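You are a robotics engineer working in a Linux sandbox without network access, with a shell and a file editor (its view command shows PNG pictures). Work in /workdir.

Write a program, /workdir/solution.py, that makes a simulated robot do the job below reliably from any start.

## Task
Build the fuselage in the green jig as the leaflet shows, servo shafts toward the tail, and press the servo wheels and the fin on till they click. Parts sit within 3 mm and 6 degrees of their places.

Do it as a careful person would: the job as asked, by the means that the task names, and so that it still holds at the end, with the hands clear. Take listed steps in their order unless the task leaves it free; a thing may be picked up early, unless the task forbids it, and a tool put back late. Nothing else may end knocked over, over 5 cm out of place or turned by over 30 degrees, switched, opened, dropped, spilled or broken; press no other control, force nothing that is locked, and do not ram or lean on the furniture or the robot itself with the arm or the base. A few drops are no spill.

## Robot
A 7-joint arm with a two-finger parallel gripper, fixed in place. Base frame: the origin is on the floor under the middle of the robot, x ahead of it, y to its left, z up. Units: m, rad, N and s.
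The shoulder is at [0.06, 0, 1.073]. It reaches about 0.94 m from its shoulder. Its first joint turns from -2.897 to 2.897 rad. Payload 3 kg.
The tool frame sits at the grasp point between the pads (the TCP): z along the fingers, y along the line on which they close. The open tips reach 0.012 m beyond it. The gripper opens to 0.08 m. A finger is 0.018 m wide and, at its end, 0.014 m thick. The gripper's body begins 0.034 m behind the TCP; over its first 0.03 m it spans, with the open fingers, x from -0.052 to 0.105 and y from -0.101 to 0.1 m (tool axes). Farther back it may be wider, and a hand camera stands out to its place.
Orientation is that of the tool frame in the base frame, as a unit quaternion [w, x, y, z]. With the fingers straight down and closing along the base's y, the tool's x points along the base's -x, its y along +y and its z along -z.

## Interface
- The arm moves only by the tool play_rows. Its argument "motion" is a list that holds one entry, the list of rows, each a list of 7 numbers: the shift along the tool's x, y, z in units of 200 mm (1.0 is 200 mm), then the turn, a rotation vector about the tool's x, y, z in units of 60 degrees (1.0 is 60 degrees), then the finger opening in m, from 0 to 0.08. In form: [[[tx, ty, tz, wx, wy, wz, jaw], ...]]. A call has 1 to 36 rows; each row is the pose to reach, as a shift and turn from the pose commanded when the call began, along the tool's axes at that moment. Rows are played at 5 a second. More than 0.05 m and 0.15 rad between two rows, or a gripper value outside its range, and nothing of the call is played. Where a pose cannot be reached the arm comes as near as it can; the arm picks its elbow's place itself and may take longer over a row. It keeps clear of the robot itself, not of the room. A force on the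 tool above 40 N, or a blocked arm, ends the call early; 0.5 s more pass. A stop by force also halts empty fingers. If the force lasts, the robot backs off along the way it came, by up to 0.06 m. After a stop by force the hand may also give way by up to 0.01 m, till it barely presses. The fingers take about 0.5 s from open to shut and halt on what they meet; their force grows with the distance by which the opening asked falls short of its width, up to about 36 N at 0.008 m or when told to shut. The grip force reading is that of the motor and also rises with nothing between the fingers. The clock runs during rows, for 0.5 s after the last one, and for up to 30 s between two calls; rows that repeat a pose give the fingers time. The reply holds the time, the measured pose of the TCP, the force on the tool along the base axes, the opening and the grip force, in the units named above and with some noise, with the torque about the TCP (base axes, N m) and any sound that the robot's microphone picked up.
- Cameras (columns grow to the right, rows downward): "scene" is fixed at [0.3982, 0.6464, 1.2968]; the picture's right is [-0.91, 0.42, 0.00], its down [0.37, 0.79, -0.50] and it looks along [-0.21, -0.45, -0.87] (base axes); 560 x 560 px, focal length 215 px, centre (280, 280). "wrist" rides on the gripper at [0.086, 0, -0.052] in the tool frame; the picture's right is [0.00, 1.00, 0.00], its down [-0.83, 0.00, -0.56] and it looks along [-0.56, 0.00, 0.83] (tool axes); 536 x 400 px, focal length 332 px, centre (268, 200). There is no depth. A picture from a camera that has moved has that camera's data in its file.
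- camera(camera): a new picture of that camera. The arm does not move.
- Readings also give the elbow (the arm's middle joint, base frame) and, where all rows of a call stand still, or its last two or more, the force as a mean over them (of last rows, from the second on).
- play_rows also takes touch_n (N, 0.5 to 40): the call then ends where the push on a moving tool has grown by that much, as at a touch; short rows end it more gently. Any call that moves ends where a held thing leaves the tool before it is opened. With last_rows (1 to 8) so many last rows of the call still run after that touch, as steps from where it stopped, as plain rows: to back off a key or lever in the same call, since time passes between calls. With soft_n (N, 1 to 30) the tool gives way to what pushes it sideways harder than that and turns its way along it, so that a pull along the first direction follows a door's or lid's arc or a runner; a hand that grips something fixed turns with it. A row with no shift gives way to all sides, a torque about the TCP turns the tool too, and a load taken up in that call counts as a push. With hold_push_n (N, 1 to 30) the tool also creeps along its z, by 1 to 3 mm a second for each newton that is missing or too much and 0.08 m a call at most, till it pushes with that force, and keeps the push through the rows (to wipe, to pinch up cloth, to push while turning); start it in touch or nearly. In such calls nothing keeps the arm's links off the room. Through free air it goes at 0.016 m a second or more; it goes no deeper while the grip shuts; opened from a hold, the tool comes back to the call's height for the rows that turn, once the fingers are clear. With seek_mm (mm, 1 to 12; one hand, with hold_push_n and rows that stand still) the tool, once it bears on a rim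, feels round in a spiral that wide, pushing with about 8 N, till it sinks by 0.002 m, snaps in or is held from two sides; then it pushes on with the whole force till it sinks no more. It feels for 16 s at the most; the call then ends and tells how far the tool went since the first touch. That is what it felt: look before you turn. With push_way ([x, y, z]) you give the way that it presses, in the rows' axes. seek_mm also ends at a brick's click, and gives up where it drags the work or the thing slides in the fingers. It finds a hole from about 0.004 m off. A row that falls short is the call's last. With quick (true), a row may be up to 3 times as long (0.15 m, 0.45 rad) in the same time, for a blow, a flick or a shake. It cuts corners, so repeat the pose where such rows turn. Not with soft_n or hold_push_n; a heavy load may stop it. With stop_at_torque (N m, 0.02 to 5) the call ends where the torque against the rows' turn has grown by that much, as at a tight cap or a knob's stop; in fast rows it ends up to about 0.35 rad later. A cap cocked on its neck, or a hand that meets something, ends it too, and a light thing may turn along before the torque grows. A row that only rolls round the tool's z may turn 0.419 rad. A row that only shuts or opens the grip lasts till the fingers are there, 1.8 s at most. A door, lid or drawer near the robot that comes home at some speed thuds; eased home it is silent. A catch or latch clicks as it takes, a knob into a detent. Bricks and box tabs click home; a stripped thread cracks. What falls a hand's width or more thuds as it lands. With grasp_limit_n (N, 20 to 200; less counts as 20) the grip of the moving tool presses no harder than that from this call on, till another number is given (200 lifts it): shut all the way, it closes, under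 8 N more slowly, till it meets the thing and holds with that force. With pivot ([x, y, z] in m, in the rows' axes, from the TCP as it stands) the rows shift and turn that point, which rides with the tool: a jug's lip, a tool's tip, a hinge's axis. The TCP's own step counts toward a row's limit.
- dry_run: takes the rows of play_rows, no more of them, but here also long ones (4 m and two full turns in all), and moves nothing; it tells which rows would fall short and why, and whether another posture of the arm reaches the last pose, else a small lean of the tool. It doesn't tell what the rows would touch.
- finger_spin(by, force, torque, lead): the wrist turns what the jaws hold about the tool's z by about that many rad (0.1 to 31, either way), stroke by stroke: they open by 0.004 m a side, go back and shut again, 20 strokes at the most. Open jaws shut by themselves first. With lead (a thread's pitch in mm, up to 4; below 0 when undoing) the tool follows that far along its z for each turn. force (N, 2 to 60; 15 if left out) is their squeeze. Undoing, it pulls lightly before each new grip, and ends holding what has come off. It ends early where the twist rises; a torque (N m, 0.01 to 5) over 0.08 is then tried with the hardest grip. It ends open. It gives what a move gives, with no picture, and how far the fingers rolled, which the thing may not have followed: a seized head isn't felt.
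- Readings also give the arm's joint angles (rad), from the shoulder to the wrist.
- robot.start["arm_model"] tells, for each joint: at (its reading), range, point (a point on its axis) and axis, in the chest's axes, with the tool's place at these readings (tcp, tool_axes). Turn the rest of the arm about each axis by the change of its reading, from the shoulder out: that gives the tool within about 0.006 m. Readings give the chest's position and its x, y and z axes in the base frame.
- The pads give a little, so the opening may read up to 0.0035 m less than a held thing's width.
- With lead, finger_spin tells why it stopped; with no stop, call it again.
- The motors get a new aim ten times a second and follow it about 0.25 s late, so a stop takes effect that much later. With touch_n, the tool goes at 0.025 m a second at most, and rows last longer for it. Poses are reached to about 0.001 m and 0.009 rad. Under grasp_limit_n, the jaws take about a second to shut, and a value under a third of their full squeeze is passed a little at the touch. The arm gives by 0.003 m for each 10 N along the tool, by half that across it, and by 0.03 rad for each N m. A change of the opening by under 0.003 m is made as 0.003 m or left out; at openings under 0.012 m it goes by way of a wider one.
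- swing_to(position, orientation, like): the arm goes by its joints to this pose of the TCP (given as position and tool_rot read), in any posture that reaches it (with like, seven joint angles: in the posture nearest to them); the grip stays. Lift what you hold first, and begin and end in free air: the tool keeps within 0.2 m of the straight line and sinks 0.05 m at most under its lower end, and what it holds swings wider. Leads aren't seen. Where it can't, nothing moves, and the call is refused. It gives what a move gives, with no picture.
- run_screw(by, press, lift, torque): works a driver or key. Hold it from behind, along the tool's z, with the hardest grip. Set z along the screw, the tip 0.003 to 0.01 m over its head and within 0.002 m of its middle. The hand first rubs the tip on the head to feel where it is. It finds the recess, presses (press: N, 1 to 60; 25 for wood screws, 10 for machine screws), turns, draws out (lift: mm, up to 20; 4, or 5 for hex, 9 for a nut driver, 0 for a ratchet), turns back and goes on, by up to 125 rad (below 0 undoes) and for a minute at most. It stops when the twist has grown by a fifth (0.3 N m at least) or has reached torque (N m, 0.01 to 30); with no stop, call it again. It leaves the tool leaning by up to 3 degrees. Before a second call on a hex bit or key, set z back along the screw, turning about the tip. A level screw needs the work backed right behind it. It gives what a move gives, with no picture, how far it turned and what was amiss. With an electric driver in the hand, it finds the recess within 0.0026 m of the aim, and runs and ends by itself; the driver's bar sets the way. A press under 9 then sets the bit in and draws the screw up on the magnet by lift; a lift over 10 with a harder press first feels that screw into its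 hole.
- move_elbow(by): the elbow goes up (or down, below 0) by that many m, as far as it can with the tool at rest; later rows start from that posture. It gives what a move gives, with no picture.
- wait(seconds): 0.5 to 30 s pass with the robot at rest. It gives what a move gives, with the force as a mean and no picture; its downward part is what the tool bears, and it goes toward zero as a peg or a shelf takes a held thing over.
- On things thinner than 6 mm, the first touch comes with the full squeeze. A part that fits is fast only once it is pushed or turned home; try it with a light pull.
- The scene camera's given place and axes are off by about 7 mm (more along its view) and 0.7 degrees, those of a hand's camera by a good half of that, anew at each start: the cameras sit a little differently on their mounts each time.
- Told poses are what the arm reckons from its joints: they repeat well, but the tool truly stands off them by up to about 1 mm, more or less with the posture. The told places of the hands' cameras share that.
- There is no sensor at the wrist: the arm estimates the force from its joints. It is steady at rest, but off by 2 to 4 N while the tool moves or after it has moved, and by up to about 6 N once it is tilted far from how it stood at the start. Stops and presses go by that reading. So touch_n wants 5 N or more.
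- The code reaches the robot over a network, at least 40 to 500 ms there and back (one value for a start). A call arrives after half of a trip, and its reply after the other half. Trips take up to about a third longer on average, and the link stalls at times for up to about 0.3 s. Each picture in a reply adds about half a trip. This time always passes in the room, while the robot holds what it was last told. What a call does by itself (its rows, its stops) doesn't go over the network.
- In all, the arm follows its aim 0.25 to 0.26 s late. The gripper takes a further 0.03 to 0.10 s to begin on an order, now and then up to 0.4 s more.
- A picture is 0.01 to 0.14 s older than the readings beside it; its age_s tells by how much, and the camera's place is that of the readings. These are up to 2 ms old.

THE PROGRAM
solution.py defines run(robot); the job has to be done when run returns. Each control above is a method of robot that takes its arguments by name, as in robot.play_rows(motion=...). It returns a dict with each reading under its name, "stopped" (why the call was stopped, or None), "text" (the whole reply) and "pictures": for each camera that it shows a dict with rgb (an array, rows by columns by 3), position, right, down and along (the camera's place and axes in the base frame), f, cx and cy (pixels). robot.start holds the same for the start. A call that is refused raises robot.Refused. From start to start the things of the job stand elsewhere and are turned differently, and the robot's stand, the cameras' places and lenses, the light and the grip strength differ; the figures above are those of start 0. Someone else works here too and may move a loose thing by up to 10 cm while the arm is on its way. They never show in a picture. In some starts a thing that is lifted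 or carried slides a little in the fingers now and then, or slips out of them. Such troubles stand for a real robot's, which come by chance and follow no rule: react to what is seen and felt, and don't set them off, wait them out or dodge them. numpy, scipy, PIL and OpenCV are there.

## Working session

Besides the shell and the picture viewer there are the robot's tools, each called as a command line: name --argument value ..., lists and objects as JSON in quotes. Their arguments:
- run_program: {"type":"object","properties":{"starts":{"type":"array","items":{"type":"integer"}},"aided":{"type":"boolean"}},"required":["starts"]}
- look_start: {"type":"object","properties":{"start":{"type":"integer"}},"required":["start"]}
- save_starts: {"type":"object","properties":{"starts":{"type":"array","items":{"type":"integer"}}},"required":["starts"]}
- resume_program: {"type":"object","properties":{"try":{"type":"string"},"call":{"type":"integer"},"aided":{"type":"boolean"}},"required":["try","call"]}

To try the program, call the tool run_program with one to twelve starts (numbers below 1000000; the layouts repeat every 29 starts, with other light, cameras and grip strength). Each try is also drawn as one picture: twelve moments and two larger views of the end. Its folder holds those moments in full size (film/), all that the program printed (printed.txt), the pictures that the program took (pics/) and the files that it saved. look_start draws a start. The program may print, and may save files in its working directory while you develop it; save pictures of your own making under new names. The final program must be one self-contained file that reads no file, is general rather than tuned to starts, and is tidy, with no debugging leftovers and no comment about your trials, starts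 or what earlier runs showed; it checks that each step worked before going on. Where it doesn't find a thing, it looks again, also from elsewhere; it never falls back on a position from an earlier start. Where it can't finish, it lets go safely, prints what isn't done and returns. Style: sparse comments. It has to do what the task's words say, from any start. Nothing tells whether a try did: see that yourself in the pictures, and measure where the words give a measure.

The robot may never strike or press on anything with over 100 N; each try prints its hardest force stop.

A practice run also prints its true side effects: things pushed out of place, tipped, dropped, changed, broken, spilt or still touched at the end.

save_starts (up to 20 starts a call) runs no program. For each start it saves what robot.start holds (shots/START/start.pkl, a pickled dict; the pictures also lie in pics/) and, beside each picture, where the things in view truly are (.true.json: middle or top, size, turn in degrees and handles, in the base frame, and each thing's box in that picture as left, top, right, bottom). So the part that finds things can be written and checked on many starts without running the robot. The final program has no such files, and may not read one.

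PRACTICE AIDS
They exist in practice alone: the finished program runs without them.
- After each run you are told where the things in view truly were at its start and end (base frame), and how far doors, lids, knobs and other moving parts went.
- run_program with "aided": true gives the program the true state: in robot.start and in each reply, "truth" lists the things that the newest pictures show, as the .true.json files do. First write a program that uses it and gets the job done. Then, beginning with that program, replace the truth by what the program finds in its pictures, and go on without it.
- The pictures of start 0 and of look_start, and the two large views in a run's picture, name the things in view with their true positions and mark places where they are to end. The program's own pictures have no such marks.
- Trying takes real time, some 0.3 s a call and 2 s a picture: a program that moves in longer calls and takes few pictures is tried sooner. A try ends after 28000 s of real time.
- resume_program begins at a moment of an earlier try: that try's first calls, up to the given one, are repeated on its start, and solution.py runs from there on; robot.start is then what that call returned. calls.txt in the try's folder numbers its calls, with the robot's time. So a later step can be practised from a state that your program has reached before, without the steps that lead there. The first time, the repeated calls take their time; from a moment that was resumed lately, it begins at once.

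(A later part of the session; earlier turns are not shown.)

```bash
cd /workdir && cat src/a_geometry.py src/b_models.py src/f_parts.py
```

```text
"""Builds the model fuselage in its jig.

Lengths are in mm. Poses are 4x4 matrices, mostly in the jig's frame: x from the
nose slot to the tail, y toward the rack of formers, z up from the table.
"""
import collections
import itertools
import math

import cv2
import numpy as np
from scipy.optimize import least_squares
from scipy.spatial import cKDTree
from scipy.spatial.transform import Rotation

EX, EY, EZ = np.eye(3)
DEG = math.pi / 180


# ---------------------------------------------------------------- poses

def unit(v):
    v = np.asarray(v, float)
    return v / np.maximum(np.linalg.norm(v, axis=-1, keepdims=True), 1e-12)


def rotation(vector):
    return cv2.Rodrigues(np.asarray(vector, float))[0]


def rotvec(matrix):
    return Rotation.from_matrix(matrix[:3, :3]).as_rotvec()


def pose(position=(0, 0, 0), axes=np.eye(3)):
    T = np.eye(4)
    T[:3, :3] = axes
    T[:3, 3] = position
    return T


def shift(x=0.0, y=0.0, z=0.0):
    return pose((x, y, z))


def turn(axis, degrees):
    return pose(axes=rotation(np.asarray(axis) * degrees * DEG))


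def inv(T):
    return pose(-T[:3, :3].T @ T[:3, 3], T[:3, :3].T)


def apply(T, points):
    return np.asarray(points, float) @ T[:3, :3].T + T[:3, 3]


def nudged(T, step):
    """T moved by a shift and a rotation vector along its own axes."""
    return T @ pose(step[:3], rotation(step[3:]))


def difference(A, B):
    """The step that takes A to B."""
    D = inv(A) @ B
    return np.r_[D[:3, 3], rotvec(D)]


def apart(A, B):
    d = difference(A, B)
    return np.linalg.norm(d[:3]), np.linalg.norm(d[3:]) / DEG


def heading(T):
    return math.atan2(T[1, 0], T[0, 0]) / DEG


def stiffness(mm, degrees):
    """Information matrix of a pose that is known this well."""
    sigma = np.r_[np.broadcast_to(mm, 3), np.broadcast_to(degrees, 3) * DEG]
    return np.diag(1 / sigma ** 2)


def adjoint(T):
    """Turns a step along the axes of T into the same step in the frame that T is given in."""
    R = T[:3, :3]
    return np.block([[R, np.cross(T[:3, 3], R.T).T], [np.zeros((3, 3)), R]])


def place_all(poses, points):
    """The points under each of many poses."""
    poses = np.asarray(poses)
    return points @ poses[:, :3, :3].transpose(0, 2, 1) + poses[:, None, :3, 3]


# ---------------------------------------------------------------- solids

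PRISM_AXES = {'x': np.array([EY, EZ, EX]).T, 'y': np.array([EX, EZ, EY]).T, 'z': np.eye(3)}


def rect(u0, u1, v0, v1):
    return [(u0, v0), (u1, v0), (u1, v1), (u0, v1)]


def octagon(u0, u1, v0, v1, cut):
    return [(u0 + cut, v0), (u1 - cut, v0), (u1, v0 + cut), (u1, v1 - cut),
            (u1 - cut, v1), (u0 + cut, v1), (u0, v1 - cut), (u0, v0 + cut)]


def circle(u, v, radius, n=20):
    a = np.arange(n) * 2 * math.pi / n
    return np.c_[u + radius * np.cos(a), v + radius * np.sin(a)]


def mirrored(half):
    return list(half) + [(-u, v) for u, v in reversed(half)]


class Prism:
    """An outline with holes, drawn out along one axis; its edges may be rounded."""

    def __init__(self, paint, axis, lo, hi, outline, holes=(), radius=0.0, faint_foot=False):
        self.paint, self.lo, self.hi, self.radius, self.faint_foot = paint, lo, hi, radius, faint_foot
        self.side_paint = 'burnt' if paint in ('wood', 'ply') else paint
        self.axes = PRISM_AXES[axis]
        rings = []
        for k, ring in enumerate([outline, *holes]):
            ring = np.array(ring, float)
            after = np.roll(ring, -1, 0)
            area = (ring[:, 0] * after[:, 1] - ring[:, 1] * after[:, 0]).sum()
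            rings.append(ring if (area > 0) == (k == 0) else ring[::-1])
        self.rings, self.a = rings, np.vstack(rings)
        self.b = np.vstack([np.roll(r, -1, 0) for r in rings])
        self.normal = unit(self.b - self.a) @ np.array([[0, -1], [1, 0]])
        before = np.vstack([np.roll(r, 1, 0) for r in rings])
        self.normal_before = unit(self.a - before) @ np.array([[0, -1], [1, 0]])
        self.low = np.r_[self.a.min(0), lo]
        self.high = np.r_[self.a.max(0), hi]
        self.corners = np.array(list(itertools.product(*zip(self.low, self.high)))) @ self.axes.T

    def lift(self, uv, w):
        return np.c_[uv, np.broadcast_to(w, len(uv))] @ self.axes.T

    def edges(self):
        """Per edge: both ends and the normals of the two faces that meet there."""
        a0, a1 = self.lift(self.a, self.lo), self.lift(self.a, self.hi)
        b0, b1 = self.lift(self.b, self.lo), self.lift(self.b, self.hi)
        side, cap = self.lift(self.normal, 0), self.lift(0 * self.a, 1)
        return np.stack([np.vstack([a0, a1, a0]), np.vstack([b0, b1, a1]), np.vstack([side] * 3),
                         np.vstack([-cap, cap, self.lift(self.normal_before, 0)])], 1)

    def covers(self, uv):
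        a, b = self.a[None], self.b[None]
        u, v = uv[:, None, 0], uv[:, None, 1]
        spans = (a[..., 1] > v) != (b[..., 1] > v)
        slope = (b[..., 0] - a[..., 0]) / (b[..., 1] - a[..., 1] + 1e-12)
        return (spans & (u < a[..., 0] + (v - a[..., 1]) * slope)).sum(1) % 2 == 1

    def contains(self, points):
        p = points @ self.axes
        inside = ((p > self.low) & (p < self.high)).all(1)
        inside[inside] = self.covers(p[inside, :2])
        return inside

    def surface(self, gap):
        """Points and normals all over the faces."""
        def spaced(lo, hi):
            n = max(1, round((hi - lo) / gap))
            return lo + (np.arange(n) + 0.5) / n * (hi - lo)

        grid = np.array(list(itertools.product(*map(spaced, self.low[:2], self.high[:2]))))
        grid = grid[self.covers(grid)]
        points = [self.lift(grid, self.lo), self.lift(grid, self.hi)]
        normals = [self.lift(0 * grid, -1), self.lift(0 * grid, 1)]
        for a, b, n in zip(self.a, self.b, self.normal):
            length = np.linalg.norm(b - a)
            s, w = (m.ravel() for m in np.meshgrid(spaced(0, length), spaced(self.lo, self.hi)))
            points.append(self.lift(a + s[:, None] * (b - a) / length, w))
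            normals.append(self.lift(np.tile(n, (len(s), 1)), 0))
        return np.vstack(points), np.vstack(normals)

    def hides(self, points, eye, slack):
        """Which points lie more than slack behind the solid, seen from the eye."""
        p, e = points @ self.axes, eye @ self.axes
        ray = e - p
        first = (slack + self.radius) / np.linalg.norm(ray, axis=1)
        hidden = np.zeros(len(p), bool)
        if not self.lo <= e[2] <= self.hi:
            t = (np.clip(e[2], self.lo, self.hi) - p[:, 2]) / (ray[:, 2] + 1e-12)
            hidden = (t > first) & (t < 1)
            hidden[hidden] = self.covers(p[hidden, :2] + t[hidden, None] * ray[hidden, :2])
        front = ((e[:2] - self.a) * self.normal).sum(1) > 0
        a, n, along = self.a[front], self.normal[front], (self.b - self.a)[front]
        t = ((a * n).sum(1) - p[:, :2] @ n.T) / (ray[:, :2] @ n.T + 1e-12)
        w = p[:, 2:] + t * ray[:, 2:]
        s = (p[:, :2] @ along.T + t * (ray[:, :2] @ along.T) - (a * along).sum(1)) / (along ** 2).sum(1)
        crossing = (t > first[:, None]) & (t < 1) & (w > self.lo) & (w < self.hi) & (s >= 0) & (s <= 1)
        return hidden | crossing.any(1)


def box(paint, x0, x1, y0, y1, z0, z1, radius=0.0):
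    return Prism(paint, 'z', z0, z1, rect(x0, x1, y0, y1), radius=radius)


def post(paint, x, y, radius, z0, z1, n=20):
    return Prism(paint, 'z', z0, z1, circle(x, y, radius, n))


class Shape:
    """A rigid set of prisms, with sample points on its edges and faces."""

    def __init__(self, prisms, gap=2.0):
        self.prisms = prisms
        owner = np.concatenate([[k] * 3 * len(p.a) for k, p in enumerate(prisms)])
        edges = np.vstack([p.edges() for p in prisms])
        length = np.linalg.norm(edges[:, 1] - edges[:, 0], axis=1)
        count = np.maximum(1, np.round(length / gap)).astype(int)
        self.edge = np.repeat(np.arange(len(edges)), count)
        self.part_way = np.concatenate([(np.arange(n) + 0.5) / n for n in count])
        a, b, self.n1, self.n2 = edges[self.edge].transpose(1, 0, 2)
        self.points = a + self.part_way[:, None] * (b - a)
        self.tangent = unit(b - a)
        self.length = length[self.edge]
        faint = np.concatenate([np.repeat([p.faint_foot, False, False], len(p.a)) for p in prisms])
        self.share = (length / count / gap * np.where(faint, 0.15, 1))[self.edge]
        self.radius = np.array([p.radius for p in prisms])[owner[self.edge]]
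        self.paint = np.array([p.paint for p in prisms])[owner[self.edge]]
        self.bend = (self.n1 * self.n2).sum(1)
        self.corners = edges[:, 0]
        self.low, self.high = self.corners.min(0), self.corners.max(0)
        self.middle = (self.low + self.high) / 2
        faces = [p.surface(gap * 1.25) for p in prisms]
        skin, normal = (np.vstack(column) for column in zip(*faces))
        paint = np.concatenate([np.where(f[1] @ p.axes[:, 2], p.paint, p.side_paint) for p, f in zip(prisms, faces)])
        bare = ~self.contains(skin + 0.1 * normal)
        self.skin, self.skin_normal, self.skin_paint = skin[bare], normal[bare], paint[bare]
        self.cloud = np.vstack([self.skin, self.points[self.bend < 0.9]])

    def contains(self, points):
        return np.any([p.contains(points) for p in self.prisms], 0)


# ---------------------------------------------------------------- the kit

SLOTS = (0, 90, 180, 270)
DOWEL_HOLES = (-28, 28)


def jig():
    slots = [rect(x - 2.9, x + 2.9, -20, 20) for x in SLOTS]
    return [Prism('green', 'z', 0, 16, rect(-30, 500, -52, 52), slots),
            *[box('floor', x + 4, x + 86, -28.5, 28.5, 16, 19) for x in SLOTS[:3]],
            Prism('black', 'z', 19, 28, rect(7, 83, -18, 18), [rect(13.2, 76.8, -11.8, 11.8)]),
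            Prism('black', 'z', 19, 28, rect(115, 155, -15, 15), [rect(121.2, 148.8, -8.8, 8.8)]),
            Prism('green', 'x', 402, 418, mirrored([(20, 16), (20, 47), (7.4, 47), (5.4, 44), (5.4, 38)])),
            box('green', 453, 477, -12, 12, 16, 38, 0.8)]


def racks():
    def block(*size):
        return box('rack', *size, 0.8)

    def cradle(x0, x1, y, wide, gap, top, floor):
        outline = mirrored([(wide, 4), (wide, top), (gap, top), (gap, floor)])
        return Prism('rack', 'x', x0, x1, np.add(outline, (y, 0)))

    solids = [block(-65, 370, 87, 123, 0, 4), block(380, 440, -135, -65, 0, 4), block(535, 665, -185, 150, 0, 4)]
    for x in (-15, 97, 209, 321):
        solids += [block(x - 38, x + 38, 95, 103.1, 4, 14), block(x - 38, x + 38, 106.9, 115, 4, 14)]
    for x in (35, 205):
        solids += [block(x - 8, x + 8, -215, -78, 0, 4), cradle(x - 8, x + 8, -98, 14, 6, 26, 20)]
        solids += [cradle(x - 8, x + 8, y, 13, 2, 20, 6) for y in (-198, -153)]
    solids += [cradle(x, x + 8, y, 11, 3.4, 20, 16) for x in (380, 432) for y in (-120, -80)]
    solids += [block(x - 4, x + 4, -220, -150, 0, 12) for x in (365, 455)]
    solids += [block(x - 3, x + 3, -10, 50, 4, 14) for x in (582, 618)]
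    for x in (570, 632):
        solids += [Prism('rack', 'z', 4, 12, rect(x - 17, x + 17, -173.5, -150.5),
                         [rect(x - 12.2, x + 12.2, -168.7, -155.3)]),
                   post('rack', x, -112, 6, 4, 12, 16), post('rack', x, -112, 1.6, 12, 16, 8)]
    return solids


def former(height, paint='wood', cut=(), holes=()):
    half = [(18, 0), (18, 12), (39, 12), (39, 37), (34.5, 37), (32.8, 33), (32.8, 24), (29.2, 24),
            (29.2, height - 5), (26.7, height), *cut]
    return [Prism(paint, 'x', -1.5, 1.5, mirrored(half), holes)]


def formers():
    return [former(55, 'ply', holes=[circle(0, 40, 7)]), former(75, holes=[octagon(-19, 19, 29, 64, 5)]),
            former(75, cut=[(20, 75), (20, 51), (16, 47), (7.5, 47), (5.3, 43), (5.3, 34)]),
            former(49, cut=[(7.5, 49), (5.3, 45), (5.3, 34)])]


def battery():
    return [box('yellow', -31, 31, -11, 11, -16, 16, 2.5)]


def receiver():
    return [box('grey', -13, 13, -8, 8, -21, 21, 1.8)]


def side():
    bottom = [(x + u, v) for x in (-135, -45, 45, 135)
              for u, v in ((-3.3, 0), (-1.8, 4), (-1.8, 12), (1.8, 12), (1.8, 4), (3.3, 0))]
    top = [(146, 0), (146, 36), (130, 50), (102.3, 50), (100.3, 47), (100.3, 43), (79.7, 43), (79.7, 47),
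           (77.7, 50), (62, 50), (50, 66), (-41, 66), (-51, 45), (-146, 45), (-146, 0)]
    holes = [octagon(-28, 28, 14, 40, 8), octagon(62, 118, 12, 32, 7), *[circle(x, 56, 3.5, 10) for x in DOWEL_HOLES]]
    return [Prism('wood', 'y', -1.5, 1.5, bottom + top, holes)]


def boom():
    return [box('black', -163, 163, -5, 5, -5, 5, 0.5), box('floor', 109, 161, -12, 12, 5, 8),
            *[box('ply', x, x + 5, -9.5, 9.5, -8, 9) for x in (-67, -58)],
            *[post('white', x, 0, 2.5, 8, 20.5, 14) for x in (120, 150)]]


def servo_plate():
    outline = mirrored([(10, -36.5), (10, -28.7), (26, -28.7), (26, 28.7), (10, 28.7), (10, 36.5)])
    return [Prism('ply', 'z', -1.5, 1.5, outline, [rect(-11.9, 11.9, y - 6.4, y + 6.4) for y in (-17, 17)])]


def servo():
    return [box('blue', -11.4, 11.4, -5.9, 5.9, -16, 8, 0.7), box('blue', -16, -11.4, -5.9, 5.9, 0, 2, 0.3),
            box('blue', 11.4, 16, -5.9, 5.9, 0, 2, 0.3), post('blue', 5.5, 0, 5.6, 8, 12, 16),
            post('white', 5.5, 0, 2.2, 12, 15.4, 14)]


def wheel():
    return [Prism('white', 'z', 5.5, 9, circle(0, 0, 10.55, 28), faint_foot=True), post('white', 0, 0, 4.2, 0, 5.5, 14)]


def dowel():
    tips = [Prism('dowel', 'y', *sorted((sign * a, sign * b)), circle(0, 0, radius, 8), radius=0.3)
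            for sign in (-1, 1) for a, b, radius in ((45.5, 48, 2.6), (48, 50, 1.9))]
    return [Prism('dowel', 'y', -45.5, 45.5, circle(0, 0, 2.95, 24)), *tips]


def hatch():
    canopy = [(-32, 3), (35.3, 3), (35.3, 22.7), (4, 22.7), (-16.5, 16.5), (-32, 5.3)]
    return [box('red', -42.5, 42.5, -32.5, 32.5, 0, 3, 0.4), Prism('navy', 'y', -17.4, 17.4, canopy, radius=3),
            box('floor', -36, 36, -28, 28, -5, 0)]


def tailplane():
    half = [(-29, 12), (-8, 86), (20, 86), (29, 80)]
    outline = half + [(x, -y) for x, y in reversed(half)]
    return [Prism('red', 'z', -2, 2, outline, [circle(x, 0, 2.9, 14) for x in (-15, 15)])]


def fin():
    return [Prism('white', 'z', 0, 11, octagon(-24, 24, -7, 7, 3)),
            Prism('red', 'y', -2, 2, [(-23.2, 11), (29.5, 11), (31.5, 76.5), (25.8, 82), (8.2, 82)])]


FIXTURES = Shape(jig() + racks(), 2.5)
TABLE = Shape([box('table', -212, 697, -255, 455, -20, 0)], 40)
LEAFLET = Shape([box('paper', -210, 210, 0, 3, 3, 300)], 6)
LEAFLET_LEAN = turn(EX, -29)


# ---------------------------------------------------------------- the parts and their places

PAD = np.array(list(itertools.product(np.arange(-8.5, 9), [0], np.arange(-8.5, 12))))
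HALF_TURN = turn(EZ, 180)
FORMERS = ('firewall', 'window former', 'forked former', 'low former')
BOXY = ('battery', 'receiver', 'boom', 'servo')
SEARCH_ORDER = (*FORMERS, 'dowel', 'tailplane', 'fin', 'hatch', 'battery', 'servo', 'side', 'boom', 'servo plate',
                'receiver', 'servo wheel')
RESTS_ON = {'side': FORMERS, 'boom': ('low former',), 'servo plate': ('side',), 'servo': ('servo plate',),
            'servo wheel': ('servo',), 'dowel': ('side',), 'tailplane': ('boom',), 'fin': ('boom',)}


class Grip:
    """A way to hold a part: the tool's pose in the part's frame, and the width between the pads."""

    def __init__(self, tool, width, cost):
        self.tool, self.width, self.cost = tool, width, cost


def out_of_sight(shape, tool):
    """The share of a held shape that lies behind the fingers, where the hand's camera misses it."""
    x, _, z = apply(inv(tool), shape.cloud[::20]).T
    return (x + 2.1 * z < -24).mean()


def tool_axes(across, down):
    return pose(axes=np.array([np.cross(across, down), across, down]).T)


def rated(shape, tools, width, cost):
    """Grips for those tool poses whose pads both meet the shape, either way round. Much contact is cheap."""
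    tools = np.array(tools)
    touching = [shape.contains(place_all(tools, PAD + side * (width / 2 - 0.7) * EY).reshape(-1, 3)) for side in (-1, 1)]
    areas = (touching[0] & touching[1]).reshape(len(tools), -1).sum(1)
    wider = shape.contains(place_all(tools, finger_points(width + 1)[::2]).reshape(-1, 3)).reshape(len(tools), -1).any(1)
    levers = np.linalg.norm(tools[:, :3, 3] - shape.middle, axis=1)
    return [Grip(tool @ flip, width, cost + 0.6 * math.log(1 + 100 / area) + lever / 80 + out_of_sight(shape, tool @ flip))
            for tool, area, lever in zip(tools, areas * ~wider, levers) if area > 2 for flip in (np.eye(4), HALF_TURN)]


def grips(shape, across, width, spots, backs=(0,), pitches=range(-60, 61, 10), cost=0.0):
    """Grips that shut across an axis, aimed at the spots and drawn back from them."""
    return rated(shape, [shift(*spot) @ tool_axes(across, -EZ) @ turn(EY, pitch) @ shift(z=-back)
                         for spot in spots for pitch in pitches for back in backs], width, cost)


def low_grips(shape, across, width, spots, downs=(-EZ,), pitches=range(-50, 51, 10), cost=0.0):
    """Grips whose fingertips, at the spots, just clear what the shape lies on."""
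    tools = []
    for down, spot, pitch, clearance in itertools.product(downs, spots, pitches, (0.6, 1.6)):
        tool = shift(*spot) @ tool_axes(across, down) @ turn(EY, pitch) @ shift(z=-TIP)
        lowest = apply(tool, [(-9, 0, TIP), (9, 0, TIP)])
        lowest = lowest[lowest @ down > (lowest @ down).max() - 0.01].mean(0)
        tools.append(shift(*spot - lowest + down * ((shape.corners @ down).max() - clearance - down @ spot)) @ tool)
    return rated(shape, tools, width, cost)


class Part:
    """One piece of the kit. It goes home along a straight line of the given length."""

    def __init__(self, name, shape, holds, goal, travel, twins=(), home=None, clicks=False, axis=None, faces=(),
                 stands=True):
        self.name, self.shape, self.grips, self.goal, self.travel = name, shape, holds, goal, travel
        self.twins = [np.eye(4), *twins]
        self.home, self.clicks, self.axis = home, clicks, axis
        self.faces = [np.eye(4)] * stands + list(faces)
        self.rests_on, self.labelled = RESTS_ON.get(name, ()), name in ('battery', 'receiver')
        self.size = (shape.high - shape.low).max()
        self.pose, self.prior, self.placed, self.clicked = None, None, False, False
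        self.doubted = np.zeros(3)

    def cloud(self, T=None):
        return apply(self.pose if T is None else T, self.shape.cloud)

    def marks(self, T):
        return self.cloud(T)[::len(self.shape.cloud) // 16]

    def way(self, grip):
        """The direction in which it goes home. A dowel goes sideways, held by its end and under the camera."""
        if self.axis != 1:
            return -EZ
        way = -np.sign(grip.tool[1, 3]) * EY
        return way if abs(grip.tool[1, 3]) > 42 and way @ grip.tool[:3, 0] > 0 and way @ grip.tool[:3, 2] > -0.1 else None

    def tidy(self, T):
        """Of the poses that look the same as T, the one that is turned most like the goal."""
        if self.axis is not None:
            axis = T[:3, self.axis]
            x = unit(np.cross(axis, EZ) + 0.03 * np.cross(axis, np.cross(EX, axis)) * (self.axis == 2))
            T = pose(T[:3, 3], np.array([x, axis, np.cross(x, axis)] if self.axis == 1 else [x, np.cross(axis, x), axis]).T)
        return max((T @ twin for twin in self.twins), key=lambda other: np.trace(other) + 3 * other[2, 2])

    def error(self):
        """How far the part is from its goal, in mm and degrees."""
        distance = np.linalg.norm(apply(self.pose, self.shape.middle) - apply(self.goal, self.shape.middle))
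        if self.axis is None:
            return distance, apart(self.goal, self.pose)[1]
        return distance, math.acos(min(self.pose[self.axis, self.axis], 1)) / DEG

    def threaded(self):
        """Whether it is a dowel that sticks in a hole."""
        near = np.abs(self.cloud() - self.goal[:3, 3]) < (6, 33, 6)
        return self.axis == 1 and near.all(1).any()

    def seated(self):
        """Whether it sits in its place, though maybe not yet true."""
        x, y, z = np.abs(apply(self.pose, self.shape.middle) - apply(self.goal, self.shape.middle))
        level = z < 1.2 + self.clicks and self.error()[1] < 5
        return self.clicked or level and x < 5 and y < (15 if self.axis == 1 else 5)

    def within(self, mm, degrees):
        return self.pose is not None and (np.array(self.error()) < (mm, degrees)).all()


def kit():
    """The parts in the leaflet's order."""
    all_round, slight = range(-180, 180, 10), range(-30, 31, 10)
    on_side, on_end = [turn(EX, 90), turn(EX, -90)], [turn(EY, 90), turn(EY, -90)]
    parts = []
    for name, shape, goal in (('battery', Shape(battery()), shift(45, 0, 35)),
                              ('receiver', Shape(receiver(), 1.5), shift(135, 0, 40))):
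        length, width, _ = 2 * shape.high
        holds = grips(shape, EX, length, [(0, 0, 0)], range(0, 25, 3), all_round, length / 200)
        holds += grips(shape, EY, width, [(0, 0, 0)], range(0, 37, 3), all_round, width / 200)
        parts.append(Part(name, shape, holds, goal, 9, [HALF_TURN], faces=[*on_side, *on_end, turn(EX, 180)]))
    for name, prisms, x, rack in zip(FORMERS, formers(), SLOTS, (97, 321, -15, 209)):
        shape = Shape(prisms)
        top = shape.high[2]
        holds = grips(shape, EX, 3, [(0, y, top - depth) for y in (-22, 0, 22) for depth in (4, 8, 14, 20)], pitches=slight)
        holds += grips(shape, EY, 58.4, [(0, 0, top - 8)], (0, 4, 8), cost=3)
        holds += low_grips(shape, EY, 58.4, [(0, 0, top - 8)], (EX, -EX), (-50, -45, -40, 0, 40, 45, 50), 3)
        parts.append(Part(name, shape, holds, shift(x, 0, 5), 11, [HALF_TURN], shift(rack, 105, 4) @ turn(EZ, 90),
                          faces=on_end, stands=False))
    shape = Shape(side())
    holds = grips(shape, EY, 3, [(x, 0, z) for x in (-20, 0, 20) for z in (52, 58)], pitches=slight)
    holds += grips(shape, EY, 3, [(x, 0, 39) for x in (-120, -95, -70, 65, 120)], pitches=range(-40, 41, 10))
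    parts += [Part('side', shape, holds, shift(135, y, 16), 25) for y in (31, -31)]
    shape = Shape(boom())
    holds = grips(shape, EY, 10, [(x, 0, 0) for x in range(-130, 100, 15)], (0, 3, 6, 8, 10), range(-40, 41, 10))
    parts.append(Part('boom', shape, holds, shift(330, 0, 43), 18, home=shift(115, -98, 25)))
    shape = Shape(servo_plate(), 1.5)
    holds = grips(shape, EX, 52, [(0, y, 0) for y in (-12, 0, 12)], (4, 7, 9), range(-30, 31, 5))
    holds += low_grips(shape, EX, 52, [(0, y, 0) for y in (-20, -10, 0, 10, 20)], pitches=range(-45, 46, 5))
    holds += grips(shape, EY, 73, [(0, 0, 0)], (4, 7, 9), range(-30, 31, 5), 1)
    holds += low_grips(shape, EY, 73, [(0, 0, 0)], pitches=range(-45, 46, 5), cost=1)
    parts.append(Part('servo plate', shape, holds, shift(225, 0, 60.5), 7, [HALF_TURN, turn(EX, 180), turn(EY, 180)]))
    shape = Shape(servo(), 1.2)
    holds = grips(shape, EX, 22.8, [(0, 0, 5)], (9.7, 11), range(-40, 41, 10))
    holds += grips(shape, EY, 11.8, [(0, 0, 3), (0, 0, -5)], (0, 5, 10, 13), all_round, 0.7)
    holds += grips(shape, EX, 32, [(0, 0, 1)], (0, 3, 6, 9), all_round, 0.7)
    holds += low_grips(shape, EX, 32, [(0, 0, z) for z in (-2, 1, 4)], (EY, -EY), range(-55, 56, 5), 0.7)
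    parts += [Part('servo', shape, holds, shift(225, y, 62), 16, faces=on_side) for y in (17, -17)]
    shape = Shape(wheel(), 1.2)
    holds = grips(shape, EX, 21, [(0, 0, 7.2)], (4, 6, 8, 10), range(-70, 71, 10))
    holds = [Grip(turn(EZ, a) @ g.tool, g.width, g.cost) for g in holds for a in range(0, 180, 30)]
    parts += [Part('servo wheel', shape, holds, shift(230.5, y, 74), 4, [turn(EZ, a) for a in range(30, 360, 30)],
                   clicks=True, axis=2, faces=[turn(EX, 41)]) for y in (17, -17)]
    shape = Shape(dowel())
    holds = grips(shape, EX, 6, [(0, y, 0) for y in (-46, -44, 44, 46)], (1, 3), range(-20, 21, 10))
    holds += low_grips(shape, EX, 6, [(0, y, 0) for y in (-40, -12, 0, 12, 40)], pitches=slight)
    parts += [Part('dowel', shape, holds, shift(135 + x, 0, 72), 83, [HALF_TURN], shift(410, y, 19) @ turn(EZ, 90),
                   axis=1) for x, y in zip(DOWEL_HOLES, (-80, -120))]
    shape = Shape(hatch())
    holds = grips(shape, EY, 36, [(x, 0, 12) for x in (0, 8, 16, 24)], (6, 8, 10, 13), range(-50, 51, 10))
    holds += grips(shape, EY, 65, [(x, 0, 1.5) for x in (-25, 0, 25)], (6, 9, 11), range(-50, 51, 10), 1)
    parts.append(Part('hatch', shape, holds, shift(39.3, 0, 61), 5))
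    shape = Shape(tailplane())
    holds = grips(shape, EX, 58, [(0, y, 0) for y in (-8, 0, 8)], (4, 6, 8, 10), range(-45, 46, 5))
    holds += low_grips(shape, EX, 58, [(0, 0, 0)], pitches=range(-45, 46, 5))
    parts.append(Part('tailplane', shape, holds, shift(465, 0, 53), 13, [turn(EX, 180)], shift(410, -185, 14) @ turn(EZ, 90)))
    shape = Shape(fin())
    holds = grips(shape, EY, 4, [(x, 0, z) for x in (8, 15) for z in (53, 60)], pitches=slight)
    holds += low_grips(shape, EX, 48, [(0, 0, 5.5)], (EY, -EY), range(-55, 56, 5), 2)
    parts.append(Part('fin', shape, holds, shift(465, 0, 55), 9, home=shift(600, 115, 4), clicks=True, faces=on_side))
    return parts
```

```bash
cd /workdir && cat src/c_edges.py src/c_search.py
```

```text
# ---------------------------------------------------------------- pictures

class View:
    """A picture, the pose of its camera, and the bodies of the hand that show in it."""

    def __init__(self, picture, camera, hand=()):
        self.rgb = np.asarray(picture['rgb'])
        self.f = picture['f']
        self.centre = np.array([picture['cx'], picture['cy']]) - 0.5
        self.size = np.array(self.rgb.shape[1::-1])
        self.camera = camera
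        self.hand = list(hand)
        self.smooth = cv2.GaussianBlur(self.rgb.astype(np.float32), (0, 0), 0.6)

    def project(self, points):
        c = (points - self.camera[:3, 3]) @ self.camera[:3, :3]
        return c[..., :2] / np.maximum(c[..., 2:], 1e-3) * self.f + self.centre

    def rays(self, pixels):
        flat = (np.asarray(pixels, float) - self.centre) / self.f
        return np.concatenate([flat, np.ones_like(flat[..., :1])], -1) @ self.camera[:3, :3].T

    def at_height(self, pixels, z):
        rays, eye = self.rays(pixels), self.camera[:3, 3]
        return eye + rays * (z - eye[2]) / np.minimum(rays[..., 2:], -1e-3)

    def inside(self, pixels, border=3):
        return ((pixels > border) & (pixels < self.size - 1 - border)).all(-1)

    def visible(self, points, bodies, slack=0.4):
        """Which points are in the picture and not behind one of the (shape, pose) bodies."""
        pixels = self.project(points)
        shown = self.inside(pixels)
        for shape, T in [(s, self.camera @ T) for s, T in self.hand] + list(bodies):
            back = inv(T)
            eye, local = apply(back, self.camera[:3, 3]), apply(back, points)
            for prism in shape.prisms:
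                outline = self.project(apply(T, prism.corners))
                near = shown & ((pixels >= outline.min(0)) & (pixels <= outline.max(0))).all(1)
                if near.any():
                    shown[near] = ~prism.hides(local[near], eye, slack)
        return shown


def sample(image, pixels):
    flat = pixels.reshape(len(pixels), -1, 2).astype(np.float32)
    values = cv2.remap(image, flat, None, cv2.INTER_LINEAR, borderMode=cv2.BORDER_REPLICATE)
    return values.reshape(pixels.shape[:-1] + image.shape[2:])


def contours(shape, eye, creases=True):
    """The edge samples that face an eye: indices, points, and whether they are on the rim."""
    sight = unit(eye - shape.points)
    d1, d2 = (shape.n1 * sight).sum(1), (shape.n2 * sight).sum(1)
    rim = (d1 > 0) != (d2 > 0)
    crease = (d1 > 0.08) & (d2 > 0.08) & (shape.bend < 0.87) & creases
    index = np.flatnonzero(rim | crease)
    rim, radius = rim[index], shape.radius[index, None]
    both = (shape.n1 + shape.n2)[index] / (1 + shape.bend[index, None])
    out = unit(np.cross(shape.tangent[index], sight[index]))
    out *= np.where((out * both).sum(1) < 0, -1, 1)[:, None]
    points = shape.points[index] + radius * (np.where(rim[:, None], out, unit(both)) - both)
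    return index, points, out, rim


class Trace:
    """Where a body's edges should be in a view, and the steps in colour found near them."""

    def __init__(self, view, shape, T, others=(), most=700):
        self.view = view
        index, points, out, rim = contours(shape, apply(inv(T), view.camera[:3, 3]))
        placed = apply(T, points)
        pixels = view.project(placed)
        along = view.project(placed + shape.tangent[index] @ T[:3, :3].T * 0.1) - pixels
        keep = view.inside(pixels) & (np.linalg.norm(along, axis=1) * 10 * shape.length[index] > 1.5)
        self.stride = 1 + int(keep.sum() // (2 * most))
        keep &= np.arange(len(keep)) % self.stride == 0
        keep[keep] = view.visible(placed[keep], [(shape, T), *others])
        self.index, self.points, self.rim = index[keep], points[keep], rim[keep]
        self.pixels, self.along = pixels[keep], unit(along[keep])
        self.normal = self.along @ np.array([[0, -1], [1, 0]])
        outward = view.project(placed[keep] + out[keep] @ T[:3, :3].T * 0.1) - self.pixels
        self.normal *= np.where((self.normal * outward).sum(1) < 0, -1, 1)[:, None]
        self.paint = shape.paint[self.index]
        self.weight = np.minimum(shape.share[self.index], 1) * np.where(self.rim, 1, 0.5)

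    def __len__(self):
        return len(self.index)

    def search(self, reach, peaks=4):
        """Finds the clearest steps in colour across each edge sample."""
        offsets = np.arange(-reach - 1.5, reach + 1.6, 0.5)
        line = self.pixels[:, None] + offsets[:, None] * self.normal[:, None]
        left, mid, right = (sample(self.view.smooth, line + s * self.along[:, None]) for s in (-1.3, 0, 1.3))
        colour = (left + mid + right) / 3
        slope = np.linalg.norm(colour[:, 2:] - colour[:, :-2], axis=2)
        sideways = np.linalg.norm(left - right, axis=2)[:, 2:-2] / 2.6
        a, b, c = slope[:, :-2], slope[:, 1:-1], slope[:, 2:]
        contrast = b / (colour[:, 2:-2].mean(2) + 25)
        strength = contrast ** 2 / (contrast ** 2 + 0.09 ** 2) * b ** 2 / (b ** 2 + 6 * sideways ** 2 + 4)
        strength *= (b > a) & (b >= c) & self.view.inside(line[:, 2:-2], 1)
        place = offsets[2:-2] + 0.25 * (a - c) / np.minimum(a + c - 2 * b, -1e-6)
        best = np.argsort(-strength * (1 + contrast) / (1 + (offsets[2:-2] / reach) ** 2), axis=1)[:, :peaks]
        self.found = np.clip(np.take_along_axis(place, best, 1), -reach - 1, reach + 1)
        self.strength = np.take_along_axis(strength, best, 1)

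    def match(self, T, spread):
        """Per sample: the distance to the likeliest step, and how much it counts."""
        moved = ((self.view.project(apply(T, self.points)) - self.pixels) * self.normal).sum(1)
        gaps = self.found - moved[:, None]
        likely = self.strength * np.exp(-0.5 * (gaps / spread) ** 2)
        total = likely.sum(1)
        self.fit = likely.max(1)
        return (likely * gaps).sum(1) / (total + 1e-9), self.weight * total / (total + 0.25)

    def jacobian(self, T):
        """Pixels across each edge for a step of the body along its own axes."""
        to_camera = inv(self.view.camera) @ T
        c = apply(to_camera, self.points)
        depth = c[:, 2:]
        gain = np.c_[self.normal, -(self.normal * c[:, :2] / depth).sum(1)] * self.view.f / depth
        gain = gain @ to_camera[:3, :3]
        return np.c_[gain, np.cross(self.points, gain)]


class Fit:
    """A body's pose, refined till its edges lie on those in the views."""

    def __init__(self, shape, guess, views, others=(), prior=None, reaches=(8, 4, 2.5), start=None):
        prior = stiffness(10, 10) if prior is None else prior
        self.pose = T = guess if start is None else start
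        self.score, self.samples, self.information = 0.0, 0.0, np.zeros((6, 6))
        for reach in reaches:
            self.traces = [t for t in (Trace(v, shape, T, others) for v in views) if len(t) > 3]
            if not self.traces:
                return
            for trace in self.traces:
                trace.search(reach)
            for spread in np.geomspace(reach / 2, max(reach / 5, 0.6), 6):
                H, g = np.zeros((6, 6)), np.zeros(6)
                for trace in self.traces:
                    gap, weight = trace.match(T, spread)
                    J = trace.jacobian(T)
                    weighted = J.T * weight / (0.5 + spread) ** 2
                    H += weighted @ J
                    g += weighted @ gap
                T = nudged(T, np.linalg.solve(H + prior, 1.3 * g + prior @ difference(T, guess)))
        for trace in self.traces:
            trace.match(T, 0.9)
        self.pose, self.information = T, H
        self.samples = sum(t.weight.sum() for t in self.traces)
        self.score = sum(t.weight @ t.fit for t in self.traces) / self.samples


# ---------------------------------------------------------------- looking for parts

# log of red over green, of blue over green, and of brightness, all against the table's
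PAINTS = {'table': (0, 0, 0), 'paper': (0.02, -0.05, 0), 'green': (-0.24, -0.16, -0.55), 'floor': (0.14, -0.27, 0),
          'rack': (0.29, -0.4, -0.9), 'wood': (0.18, -0.3, -0.5), 'ply': (0.37, -0.53, -0.7),
          'dowel': (0.3, -0.5, -0.4), 'black': (0, 0.01, -1.35), 'grey': (-0.02, 0.02, -0.7),
          'white': (0.04, -0.03, -0.2), 'red': (1.2, -0.13, -0.85), 'navy': (-0.2, 0.3, -1.4),
          'blue': (-0.19, 0.53, -1.1), 'yellow': (0.23, -1.3, -0.8), 'burnt': (0.38, -0.33, -1.3)}
LABELS = {paint: k for k, paint in enumerate([*PAINTS, 'beyond', 'hand'])}
RANDOM = np.random.default_rng(0)


class Clues:
    """A view at half size, compared with the bodies that are known to be in it."""

    def __init__(self, view, bodies):
        self.view = view
        small = cv2.resize(view.smooth, None, fx=0.5, fy=0.5, interpolation=cv2.INTER_AREA)
        self.labels = np.full(small.shape[:2], LABELS['beyond'], np.uint8)
        self.outlines = np.zeros_like(self.labels)
        self.add([(TABLE, np.eye(4)), (FIXTURES, np.eye(4)), *bodies])
        logs = np.log(small + 6)
        light = logs.mean(2)
        known = self.labels < len(PAINTS)
        expected = np.array([*PAINTS.values(), (0, 0, 0), (0, 0, 0)], np.float32)[self.labels]
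        tones = np.dstack([logs[..., 0] - logs[..., 1], logs[..., 2] - logs[..., 1], light])
        plain = np.isin(self.labels, [LABELS[p] for p in ('table', 'green', 'floor')]) & (small.max(2) < 250)
        self.tones = tones - np.median((tones - expected)[plain if plain.sum() > 300 else ...].reshape(-1, 3), 0)
        self.noise = 0.9 / np.exp(light)
        shade = np.where(known, self.tones[..., 2] - expected[..., 2], -0.2)
        window = int(view.f * 22 / max(view.camera[2, 3], 100)) * 2 + 1
        self.tones[..., 2] -= (cv2.medianBlur(np.clip(shade * 50 + 170, 0, 255).astype(np.uint8), window) - 170.0) / 50
        dx, dy = (cv2.Sobel(np.log(view.smooth + 20), -1, *way) / 8 for way in ((1, 0), (0, 1)))
        slant = np.dstack([(dy * dy - dx * dx).sum(2), -2 * (dx * dy).sum(2)])
        slant /= (np.linalg.norm(slant, axis=2) + 0.07 ** 2)[..., None]
        self.slant = cv2.resize(slant, None, fx=0.5, fy=0.5, interpolation=cv2.INTER_AREA)

    def add(self, bodies):
        view = self.view
        prisms = [(apply(T, p.corners)[:, 2].max(), p, T) for shape, T in bodies for p in shape.prisms]
        fingers = [(1e3, p, view.camera @ T) for shape, T in view.hand for p in shape.prisms]
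        for _, prism, T in sorted(prisms, key=lambda entry: entry[0]) + fingers:
            faces = self.faces(prism, T)
            cv2.fillPoly(self.outlines, faces[:len(prism.rings)], 0, shift=2)
            for face in faces[len(prism.rings):]:
                cv2.fillPoly(self.labels, [face], LABELS[prism.side_paint], shift=2)
            cv2.fillPoly(self.labels, faces[:len(prism.rings)], LABELS[prism.paint], shift=2)
            cv2.polylines(self.outlines, faces, True, 1, 2, shift=2)
        self.maps = {}

    def faces(self, prism, T):
        """The rings of the near end, then the near sides, in quarters of the small picture's pixels."""
        to_camera = inv(self.view.camera) @ T
        eye = inv(to_camera)[:3, 3] @ prism.axes
        near = prism.hi if eye[2] > prism.lo else prism.lo
        ends = [[prism.lift(corner, w) for corner in (prism.a, prism.b)] for w in (prism.lo, prism.hi)]
        sides = np.stack([*ends[0], *ends[1][::-1]], 1)[((eye[:2] - prism.a) * prism.normal).sum(1) > 0]
        polygons = [apply(to_camera, face) for face in [*(prism.lift(ring, near) for ring in prism.rings), *sides]]
        return [((c[:, :2] / c[:, 2:] * self.view.f + self.view.centre - 0.5) * 2).astype(np.int32)
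                for c in map(in_front, polygons)]

    def density(self, paint):
        tone = np.array(PAINTS[paint], np.float32)
        depth = np.linalg.norm(tone[:2])
        u, v = tone[:2] / depth if depth else (1, 0)
        a, b, light = (self.tones - tone).transpose(2, 0, 1)
        gloss = 0.3 if paint in ('red', 'navy', 'blue', 'yellow') else 0.13
        base = 0.012 if paint == 'table' else 0.02
        spreads = (base + gloss * depth + self.noise, base + gloss * depth / 4 + self.noise,
                   0.16 if paint == 'table' else 0.25 if paint in ('rack', 'green', 'floor', 'paper') else 0.4)
        misfit = sum((x / s) ** 2 for x, s in zip((a * u + b * v, b * u - a * v, light), spreads))
        return (1 + misfit / 6) ** -4.5 / (15 * spreads[0] * spreads[1] * spreads[2])

    def evidence(self, paint):
        """From -1 to 1: how much better the paint explains each pixel than what is known to be there."""
        if 'known' not in self.maps:
            known = np.zeros(self.labels.shape, np.float32)
            for name, label in LABELS.items():
                there = cv2.dilate((self.labels == label).astype(np.uint8), np.ones((3, 3), np.uint8))
                if name in PAINTS and there.any():
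                    known = np.maximum(known, self.density(name) * there)
            self.maps['known'] = known
        if paint not in self.maps:
            own, known = self.density(paint), self.maps['known']
            trust = np.ones(len(LABELS), np.float32)
            trust[[LABELS['paper'], LABELS['beyond'], LABELS['hand']]] = 0.5, 0.3, 0
            self.maps[paint] = (own - known - 0.1) / (own + known + 0.2) * trust[self.labels]
        return self.maps[paint]

    def layers(self, paints, blur):
        """The paints' evidence and the unexplained edges, blurred by some mm, with an empty border."""
        fresh = np.where(self.labels == LABELS['hand'], 0, 1 - 0.6 * self.outlines)[..., None].astype(np.float32)
        stack = np.dstack([*(self.evidence(p) for p in paints), self.slant * fresh])
        sigma = max(0.5, blur * self.view.f / 2 / max(self.view.camera[2, 3], 100))
        stack = cv2.GaussianBlur(stack, (0, 0), sigma)
        stack[..., -2:] *= 0.7 + 1.2 * sigma
        return np.pad(stack, ((1, 1), (1, 1), (0, 0)))


def in_front(polygon, near=20):
    """A polygon in a camera's axes, cut off where it comes too near."""
    ahead = polygon[:, 2] > near
    if ahead.all():
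        return polygon
    kept = []
    for a, b in zip(polygon, np.roll(polygon, -1, 0)):
        kept += [a] if a[2] > near else []
        kept += [a + (b - a) * (near - a[2]) / (b[2] - a[2])] if (a[2] > near) != (b[2] > near) else []
    return np.array(kept or [(-1e3, 0, near)])


class Scorer:
    """Rates many poses of a shape at once by a few of its surface and edge points."""

    def __init__(self, shape, clues, blur, count):
        paints = sorted(set(shape.skin_paint))
        skin = RANDOM.choice(len(shape.skin), count)
        share = shape.share * np.where(shape.bend < 0.87, 1, 0.15)
        edge = RANDOM.choice(len(shape.points), count, p=share / share.sum())
        self.points = np.c_[np.vstack([shape.skin[skin], shape.points[edge]]), np.ones(2 * count)].T.astype(np.float32)
        normals = np.vstack([shape.skin_normal[skin], shape.n1[edge], shape.n2[edge]])
        feet = np.vstack([shape.skin[skin], shape.points[edge], shape.points[edge]])
        self.planes = np.c_[normals, -(normals * feet).sum(1)].T.astype(np.float32)
        self.tangent = shape.tangent[edge].T.astype(np.float32)
        self.sharp = (shape.bend[edge] < 0.87) * np.float32(0.4)
        self.paint = np.searchsorted(paints, shape.skin_paint[skin])
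        self.layers = [(c.view, c.layers(paints, blur)) for c in clues]
        self.middle, self.count = shape.middle, count

    def __call__(self, poses):
        total, views, n = np.zeros(len(poses)), np.zeros(len(poses)), self.count
        middles = place_all(poses, self.middle[None])[:, 0]
        for view, layers in self.layers:
            shown = np.flatnonzero(view.inside(view.project(middles), -40))
            to_camera = (inv(view.camera) @ poses[shown])[:, :3].astype(np.float32)
            x, y, z = (to_camera @ self.points).transpose(1, 0, 2)
            z = np.maximum(z, 20)
            x, y = x / z, y / z
            rows, columns, depth = layers.shape
            cell = (np.clip(y * (view.f / 2) + (view.centre[1] + 2.5) / 2, 0, rows - 1).astype(np.int32) * columns
                    + np.clip(x * (view.f / 2) + (view.centre[0] + 2.5) / 2, 0, columns - 1).astype(np.int32)) * depth
            eye = -np.einsum('nij,ni->nj', to_camera[..., :3], to_camera[..., 3])
            facing = (eye @ self.planes[:3] + self.planes[3]) / np.linalg.norm(eye - self.middle, axis=1)[:, None]
            flat = layers.ravel()
            colour = flat[cell[:, :n] + self.paint]
            tx, ty, tz = (to_camera[..., :3] @ self.tangent).transpose(1, 0, 2)
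            tx, ty = tx - x[:, n:] * tz, ty - y[:, n:] * tz
            slant = ((tx * tx - ty * ty) * flat[cell[:, n:] + depth - 2]
                     + 2 * tx * ty * flat[cell[:, n:] + depth - 1]) / (np.hypot(tx, ty) + 1e-6)
            one, other = facing[:, n:2 * n] > 0, facing[:, 2 * n:] > 0
            total[shown] += (4 * (colour * np.maximum(facing[:, :n], 0)).mean(1)
                             + 2.5 * (slant * ((one != other) + (one & other) * self.sharp)).mean(1))
            views[shown] += (colour != 0).mean(1)
        return total / (views + 0.7)


def proposals(shape, clues, count):
    """Random resting poses that put the shape over pixels of its own paint."""
    names, areas = np.unique(shape.skin_paint, return_counts=True)
    paint = names[areas.argmax()]
    odds = [(np.maximum(cv2.blur(c.evidence(paint), (2, 2)) - 0.3, 0) + 0.01 * (1 - c.outlines) * (c.labels == 0)
             * np.linalg.norm(c.slant, axis=2) ** 2 + 1e-6).ravel() * (c.labels.ravel() < len(PAINTS)) for c in clues]
    source = RANDOM.choice(len(clues), count, p=unit(np.sqrt([float(o.sum()) + 1e-9 for o in odds])) ** 2)
    faces = np.array([(0, 0, 0)] * 9 + [(1, 0, 0), (-1, 0, 0)] * 2 + [(0, 1, 0), (0, -1, 0), (2, 0, 0)]) * math.pi / 2
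    lean = RANDOM.normal(size=(count, 3)) * (0.4, 0.4, 0) * RANDOM.choice([0, 0, 0.3, 1], (count, 1))
    axes = (Rotation.from_rotvec(RANDOM.uniform(0, 2 * math.pi, (count, 1)) * EZ) * Rotation.from_rotvec(lean)
            * Rotation.from_rotvec(RANDOM.choice(faces, count))).as_matrix()
    poses = np.tile(np.eye(4), (count, 1, 1))
    poses[:, :3, :3] = axes
    rest = np.where(RANDOM.random(count) < 0.85, RANDOM.choice([0, 0, 4, 4, 8, 16], count), RANDOM.uniform(0, 80, count))
    poses[:, 2, 3] = rest - (axes[:, 2] @ shape.corners.T).min(1)
    spots = np.einsum('nij,nj->ni', axes, RANDOM.choice(shape.skin[shape.skin_paint == paint], count))
    for k, (clue, chance) in enumerate(zip(clues, odds)):
        mine = source == k
        cells = np.searchsorted(np.cumsum(chance, dtype=float), RANDOM.random(mine.sum()) * chance.sum(dtype=float))
        pixels = np.c_[cells % clue.labels.shape[1], cells // clue.labels.shape[1]] * 2 + 0.5
        heights = (poses[mine, 2, 3] + spots[mine, 2])[:, None]
        poses[mine, :2, 3] = (clue.view.at_height(pixels, heights) - spots[mine])[:, :2]
    middles = place_all(poses, shape.middle[None])[:, 0, :2]
    return poses[((middles > TABLE.low[:2]) & (middles < TABLE.high[:2])).all(1)]


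def climb(shape, poses, clues, level=False):
    """Improves the best of many poses by ever smaller random steps, and returns the few that lead."""
    half = (shape.high - shape.low) / 2
    arms = np.sqrt((half ** 2).sum() - half ** 2) + 4
    pace = min(6.0, 2.5 + half.max() / 20)
    scorer = Scorer(shape, clues, 0.6 * pace, 48)
    scores = scorer(poses)
    for k, (kept, tries, size) in enumerate([(120, 10, 1), (60, 14, 1), (36, 20, 0.8), (24, 24, 0.6), (16, 30, 0.45),
                                             (12, 36, 0.3), (8, 40, 0.2), (8, 40, 0.15)]):
        if k == 3:
            scorer = Scorer(shape, clues, 1.0, 150)
        poses = poses[np.argsort(-scores)[:kept]]
        steps = RANDOM.normal(size=(len(poses), tries, 6)) * (RANDOM.random((len(poses), tries, 6)) < 0.5) * pace * size
        steps[:, 0] = 0
        steps = steps.reshape(-1, 6)
        children = np.repeat(poses, tries, 0)
        middles = place_all(children, shape.middle[None])[:, 0] + steps[:, :3] * (1, 1, 0.6 * (not level))
        if level:
            children[:, :3, :3] = Rotation.from_rotvec(steps[:, 5:] / arms[2] * EZ).as_matrix() @ children[:, :3, :3]
        else:
            children[:, :3, :3] = children[:, :3, :3] @ Rotation.from_rotvec(steps[:, 3:] / arms).as_matrix()
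        children[:, :3, 3] = middles - children[:, :3, :3] @ shape.middle
        scores = scorer(children).reshape(-1, tries)
        poses, scores = children[np.arange(len(poses)) * tries + scores.argmax(1)], scores.max(1)
    order = np.argsort(-scores)
    return poses[order], scores[order]


CUBE_TURNS = [pose(axes=R) for R in Rotation.create_group('O').as_matrix()]


def agreement(shape, T, clues, others):
    """From -1 to 1: how well the colours in the views go with the shape at this pose."""
    picks = np.arange(0, len(shape.skin), 1 + len(shape.skin) // 500)
    points, normals, paints = apply(T, shape.skin[picks]), shape.skin_normal[picks] @ T[:3, :3].T, shape.skin_paint[picks]
    total, area = 0.0, 1.0
    for clue in clues:
        facing = (unit(clue.view.camera[:3, 3] - points) * normals).sum(1)
        shown = facing > 0.25
        shown[shown] = clue.view.visible(points[shown], [(shape, T), *others])
        for paint in set(paints[shown]):
            mine = shown & (paints == paint)
            total += facing[mine] @ sample(clue.evidence(paint), clue.view.project(points[mine]) / 2 - 0.25)
            area += facing[mine].sum()
    return total / area


def best_views(clues, shape, T, count=4):
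    """The views that show most of a body, and from nearest."""
    points = apply(T, shape.skin[::1 + len(shape.skin) // 40])

    def worth(clue):
        return clue.view.visible(points, []).mean() ** 2 / np.linalg.norm(clue.view.camera[:3, 3] - points.mean(0))

    return sorted([c for c in clues if worth(c) > 0], key=worth)[-count:]


class Sighting:
    """A pose of a shape, fitted to the views and rated by its edges and colours."""

    def __init__(self, shape, guess, clues, others, prior=None, reaches=(5, 3, 2.5)):
        fit = Fit(shape, guess, [c.view for c in clues], others, prior, reaches)
        self.pose, self.prior, self.edges = fit.pose, prior, fit.score
        self.colours = agreement(shape, fit.pose, clues, others)
        self.quality = self.rank = self.edges + 0.4 * self.colours
        self.found = self.quality > 0.42


def tool_prior(hold, mm, degrees):
    """How well a body's pose is known, given in the axes of the frame that holds it."""
    carry = adjoint(hold)
    return carry.T @ stiffness(mm, degrees) @ carry


def levelled(shape, T):
    """The pose turned about the shape's middle so that it lies on its nearest face."""
    k = np.abs(T[2, :3]).argmax()
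    up = T[:3, k] * np.sign(T[2, k])
    middle = apply(T, shape.middle)
    return pose(middle, rotation(unit(np.cross(up, EZ)) * math.acos(min(up[2], 1)))) @ shift(*-middle) @ T


def rested(shape, T, room):
    """The pose lying flat on what is under it, or None where that is not level ground."""
    T = levelled(shape, T)
    points = apply(T, shape.cloud)
    bottom = points[:, 2].min()
    ground = room.height(points[points[:, 2] < bottom + 0.5], 2)
    level = np.median(ground)
    return shift(z=level - bottom) @ T if abs(level - bottom) < 9 and (np.abs(ground - level) < 0.3).mean() > 0.55 else None


def settle(shape, guesses, clues, others, room):
    """The best sighting near one of the guesses. Lying flat and being upright count in its favour."""
    sightings = []
    for guess in guesses:
        near = best_views(clues, shape, guess, 5)
        free = Sighting(shape, guess, near, others, stiffness(3, 8))
        lowest = apply(free.pose, shape.corners)[:, 2].min()
        free.rank = free.quality + 0.03 * min(lowest + 1.5, 0)
        sightings.append(free)
        flat = rested(shape, free.pose, room) if (shape.high - shape.low).max() < 90 else None
        if flat is not None:
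            prior = tool_prior(pose(axes=flat[:3, :3]), (3, 3, 0.12), (0.25, 0.25, 8))
            sightings.append(Sighting(shape, flat, near, others, prior, (8, 4, 2.5)))
            sightings[-1].rank = sightings[-1].quality + 0.07
    return max(sightings, key=lambda s: s.rank + 0.03 * s.pose[2, 2])


def label_upright(shape, T, views, others):
    """From -1 to 1: how clearly the bold heading of a box's label is toward its top."""
    x, y, z = shape.high
    u, v = np.meshgrid(np.arange(3 - x, x - 3, 0.4), np.linspace(3 - z, z - 3, int(5 * z)))
    band = np.sign(v) * (np.abs(v) > z - 14)
    lead, total = 0.0, 0.004
    for view, sign in itertools.product(views, (-1, 1)):
        points = apply(T, np.dstack([u, np.full(u.shape, sign * y), v]))
        facing = sign * unit(view.camera[:3, 3] - T[:3, 3]) @ T[:3, 1]
        if facing > 0.2:
            shown = view.visible(points.reshape(-1, 3), others).reshape(u.shape)
            light = np.log(sample(view.smooth[..., 1], view.project(points)) + 10)
            ink = cv2.morphologyEx(light, cv2.MORPH_BLACKHAT, np.ones((1, 13))) * (shown & shown[::-1]) * facing
            lead, total = lead + (ink * band).mean(), total + (ink * band ** 2).mean()
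    return lead / total


def search(shape, clues, others, room, hints=()):
    """The best sighting of a shape anywhere in the views."""
    poses, _ = climb(shape, np.array([*proposals(shape, clues, 5000), *hints] or [np.eye(4)]), clues)
    about = [shift(*shape.middle) @ R @ shift(*-shape.middle) for R in CUBE_TURNS]
    near = best_views(clues, shape, poses[0], 5)
    turned = np.array([poses[0] @ R for R in about])
    upright, _ = climb(shape, turned[turned[:, 2, 2] > 0.5], near)
    turned, _ = climb(shape, turned, near)
    leaders = []
    for T in [*hints, *turned[:3], upright[0], *poses[:3]]:
        if all(max(apart(T, other)) > 3 for other in leaders):
            leaders.append(T)
    return settle(shape, leaders, clues, others, room)
```

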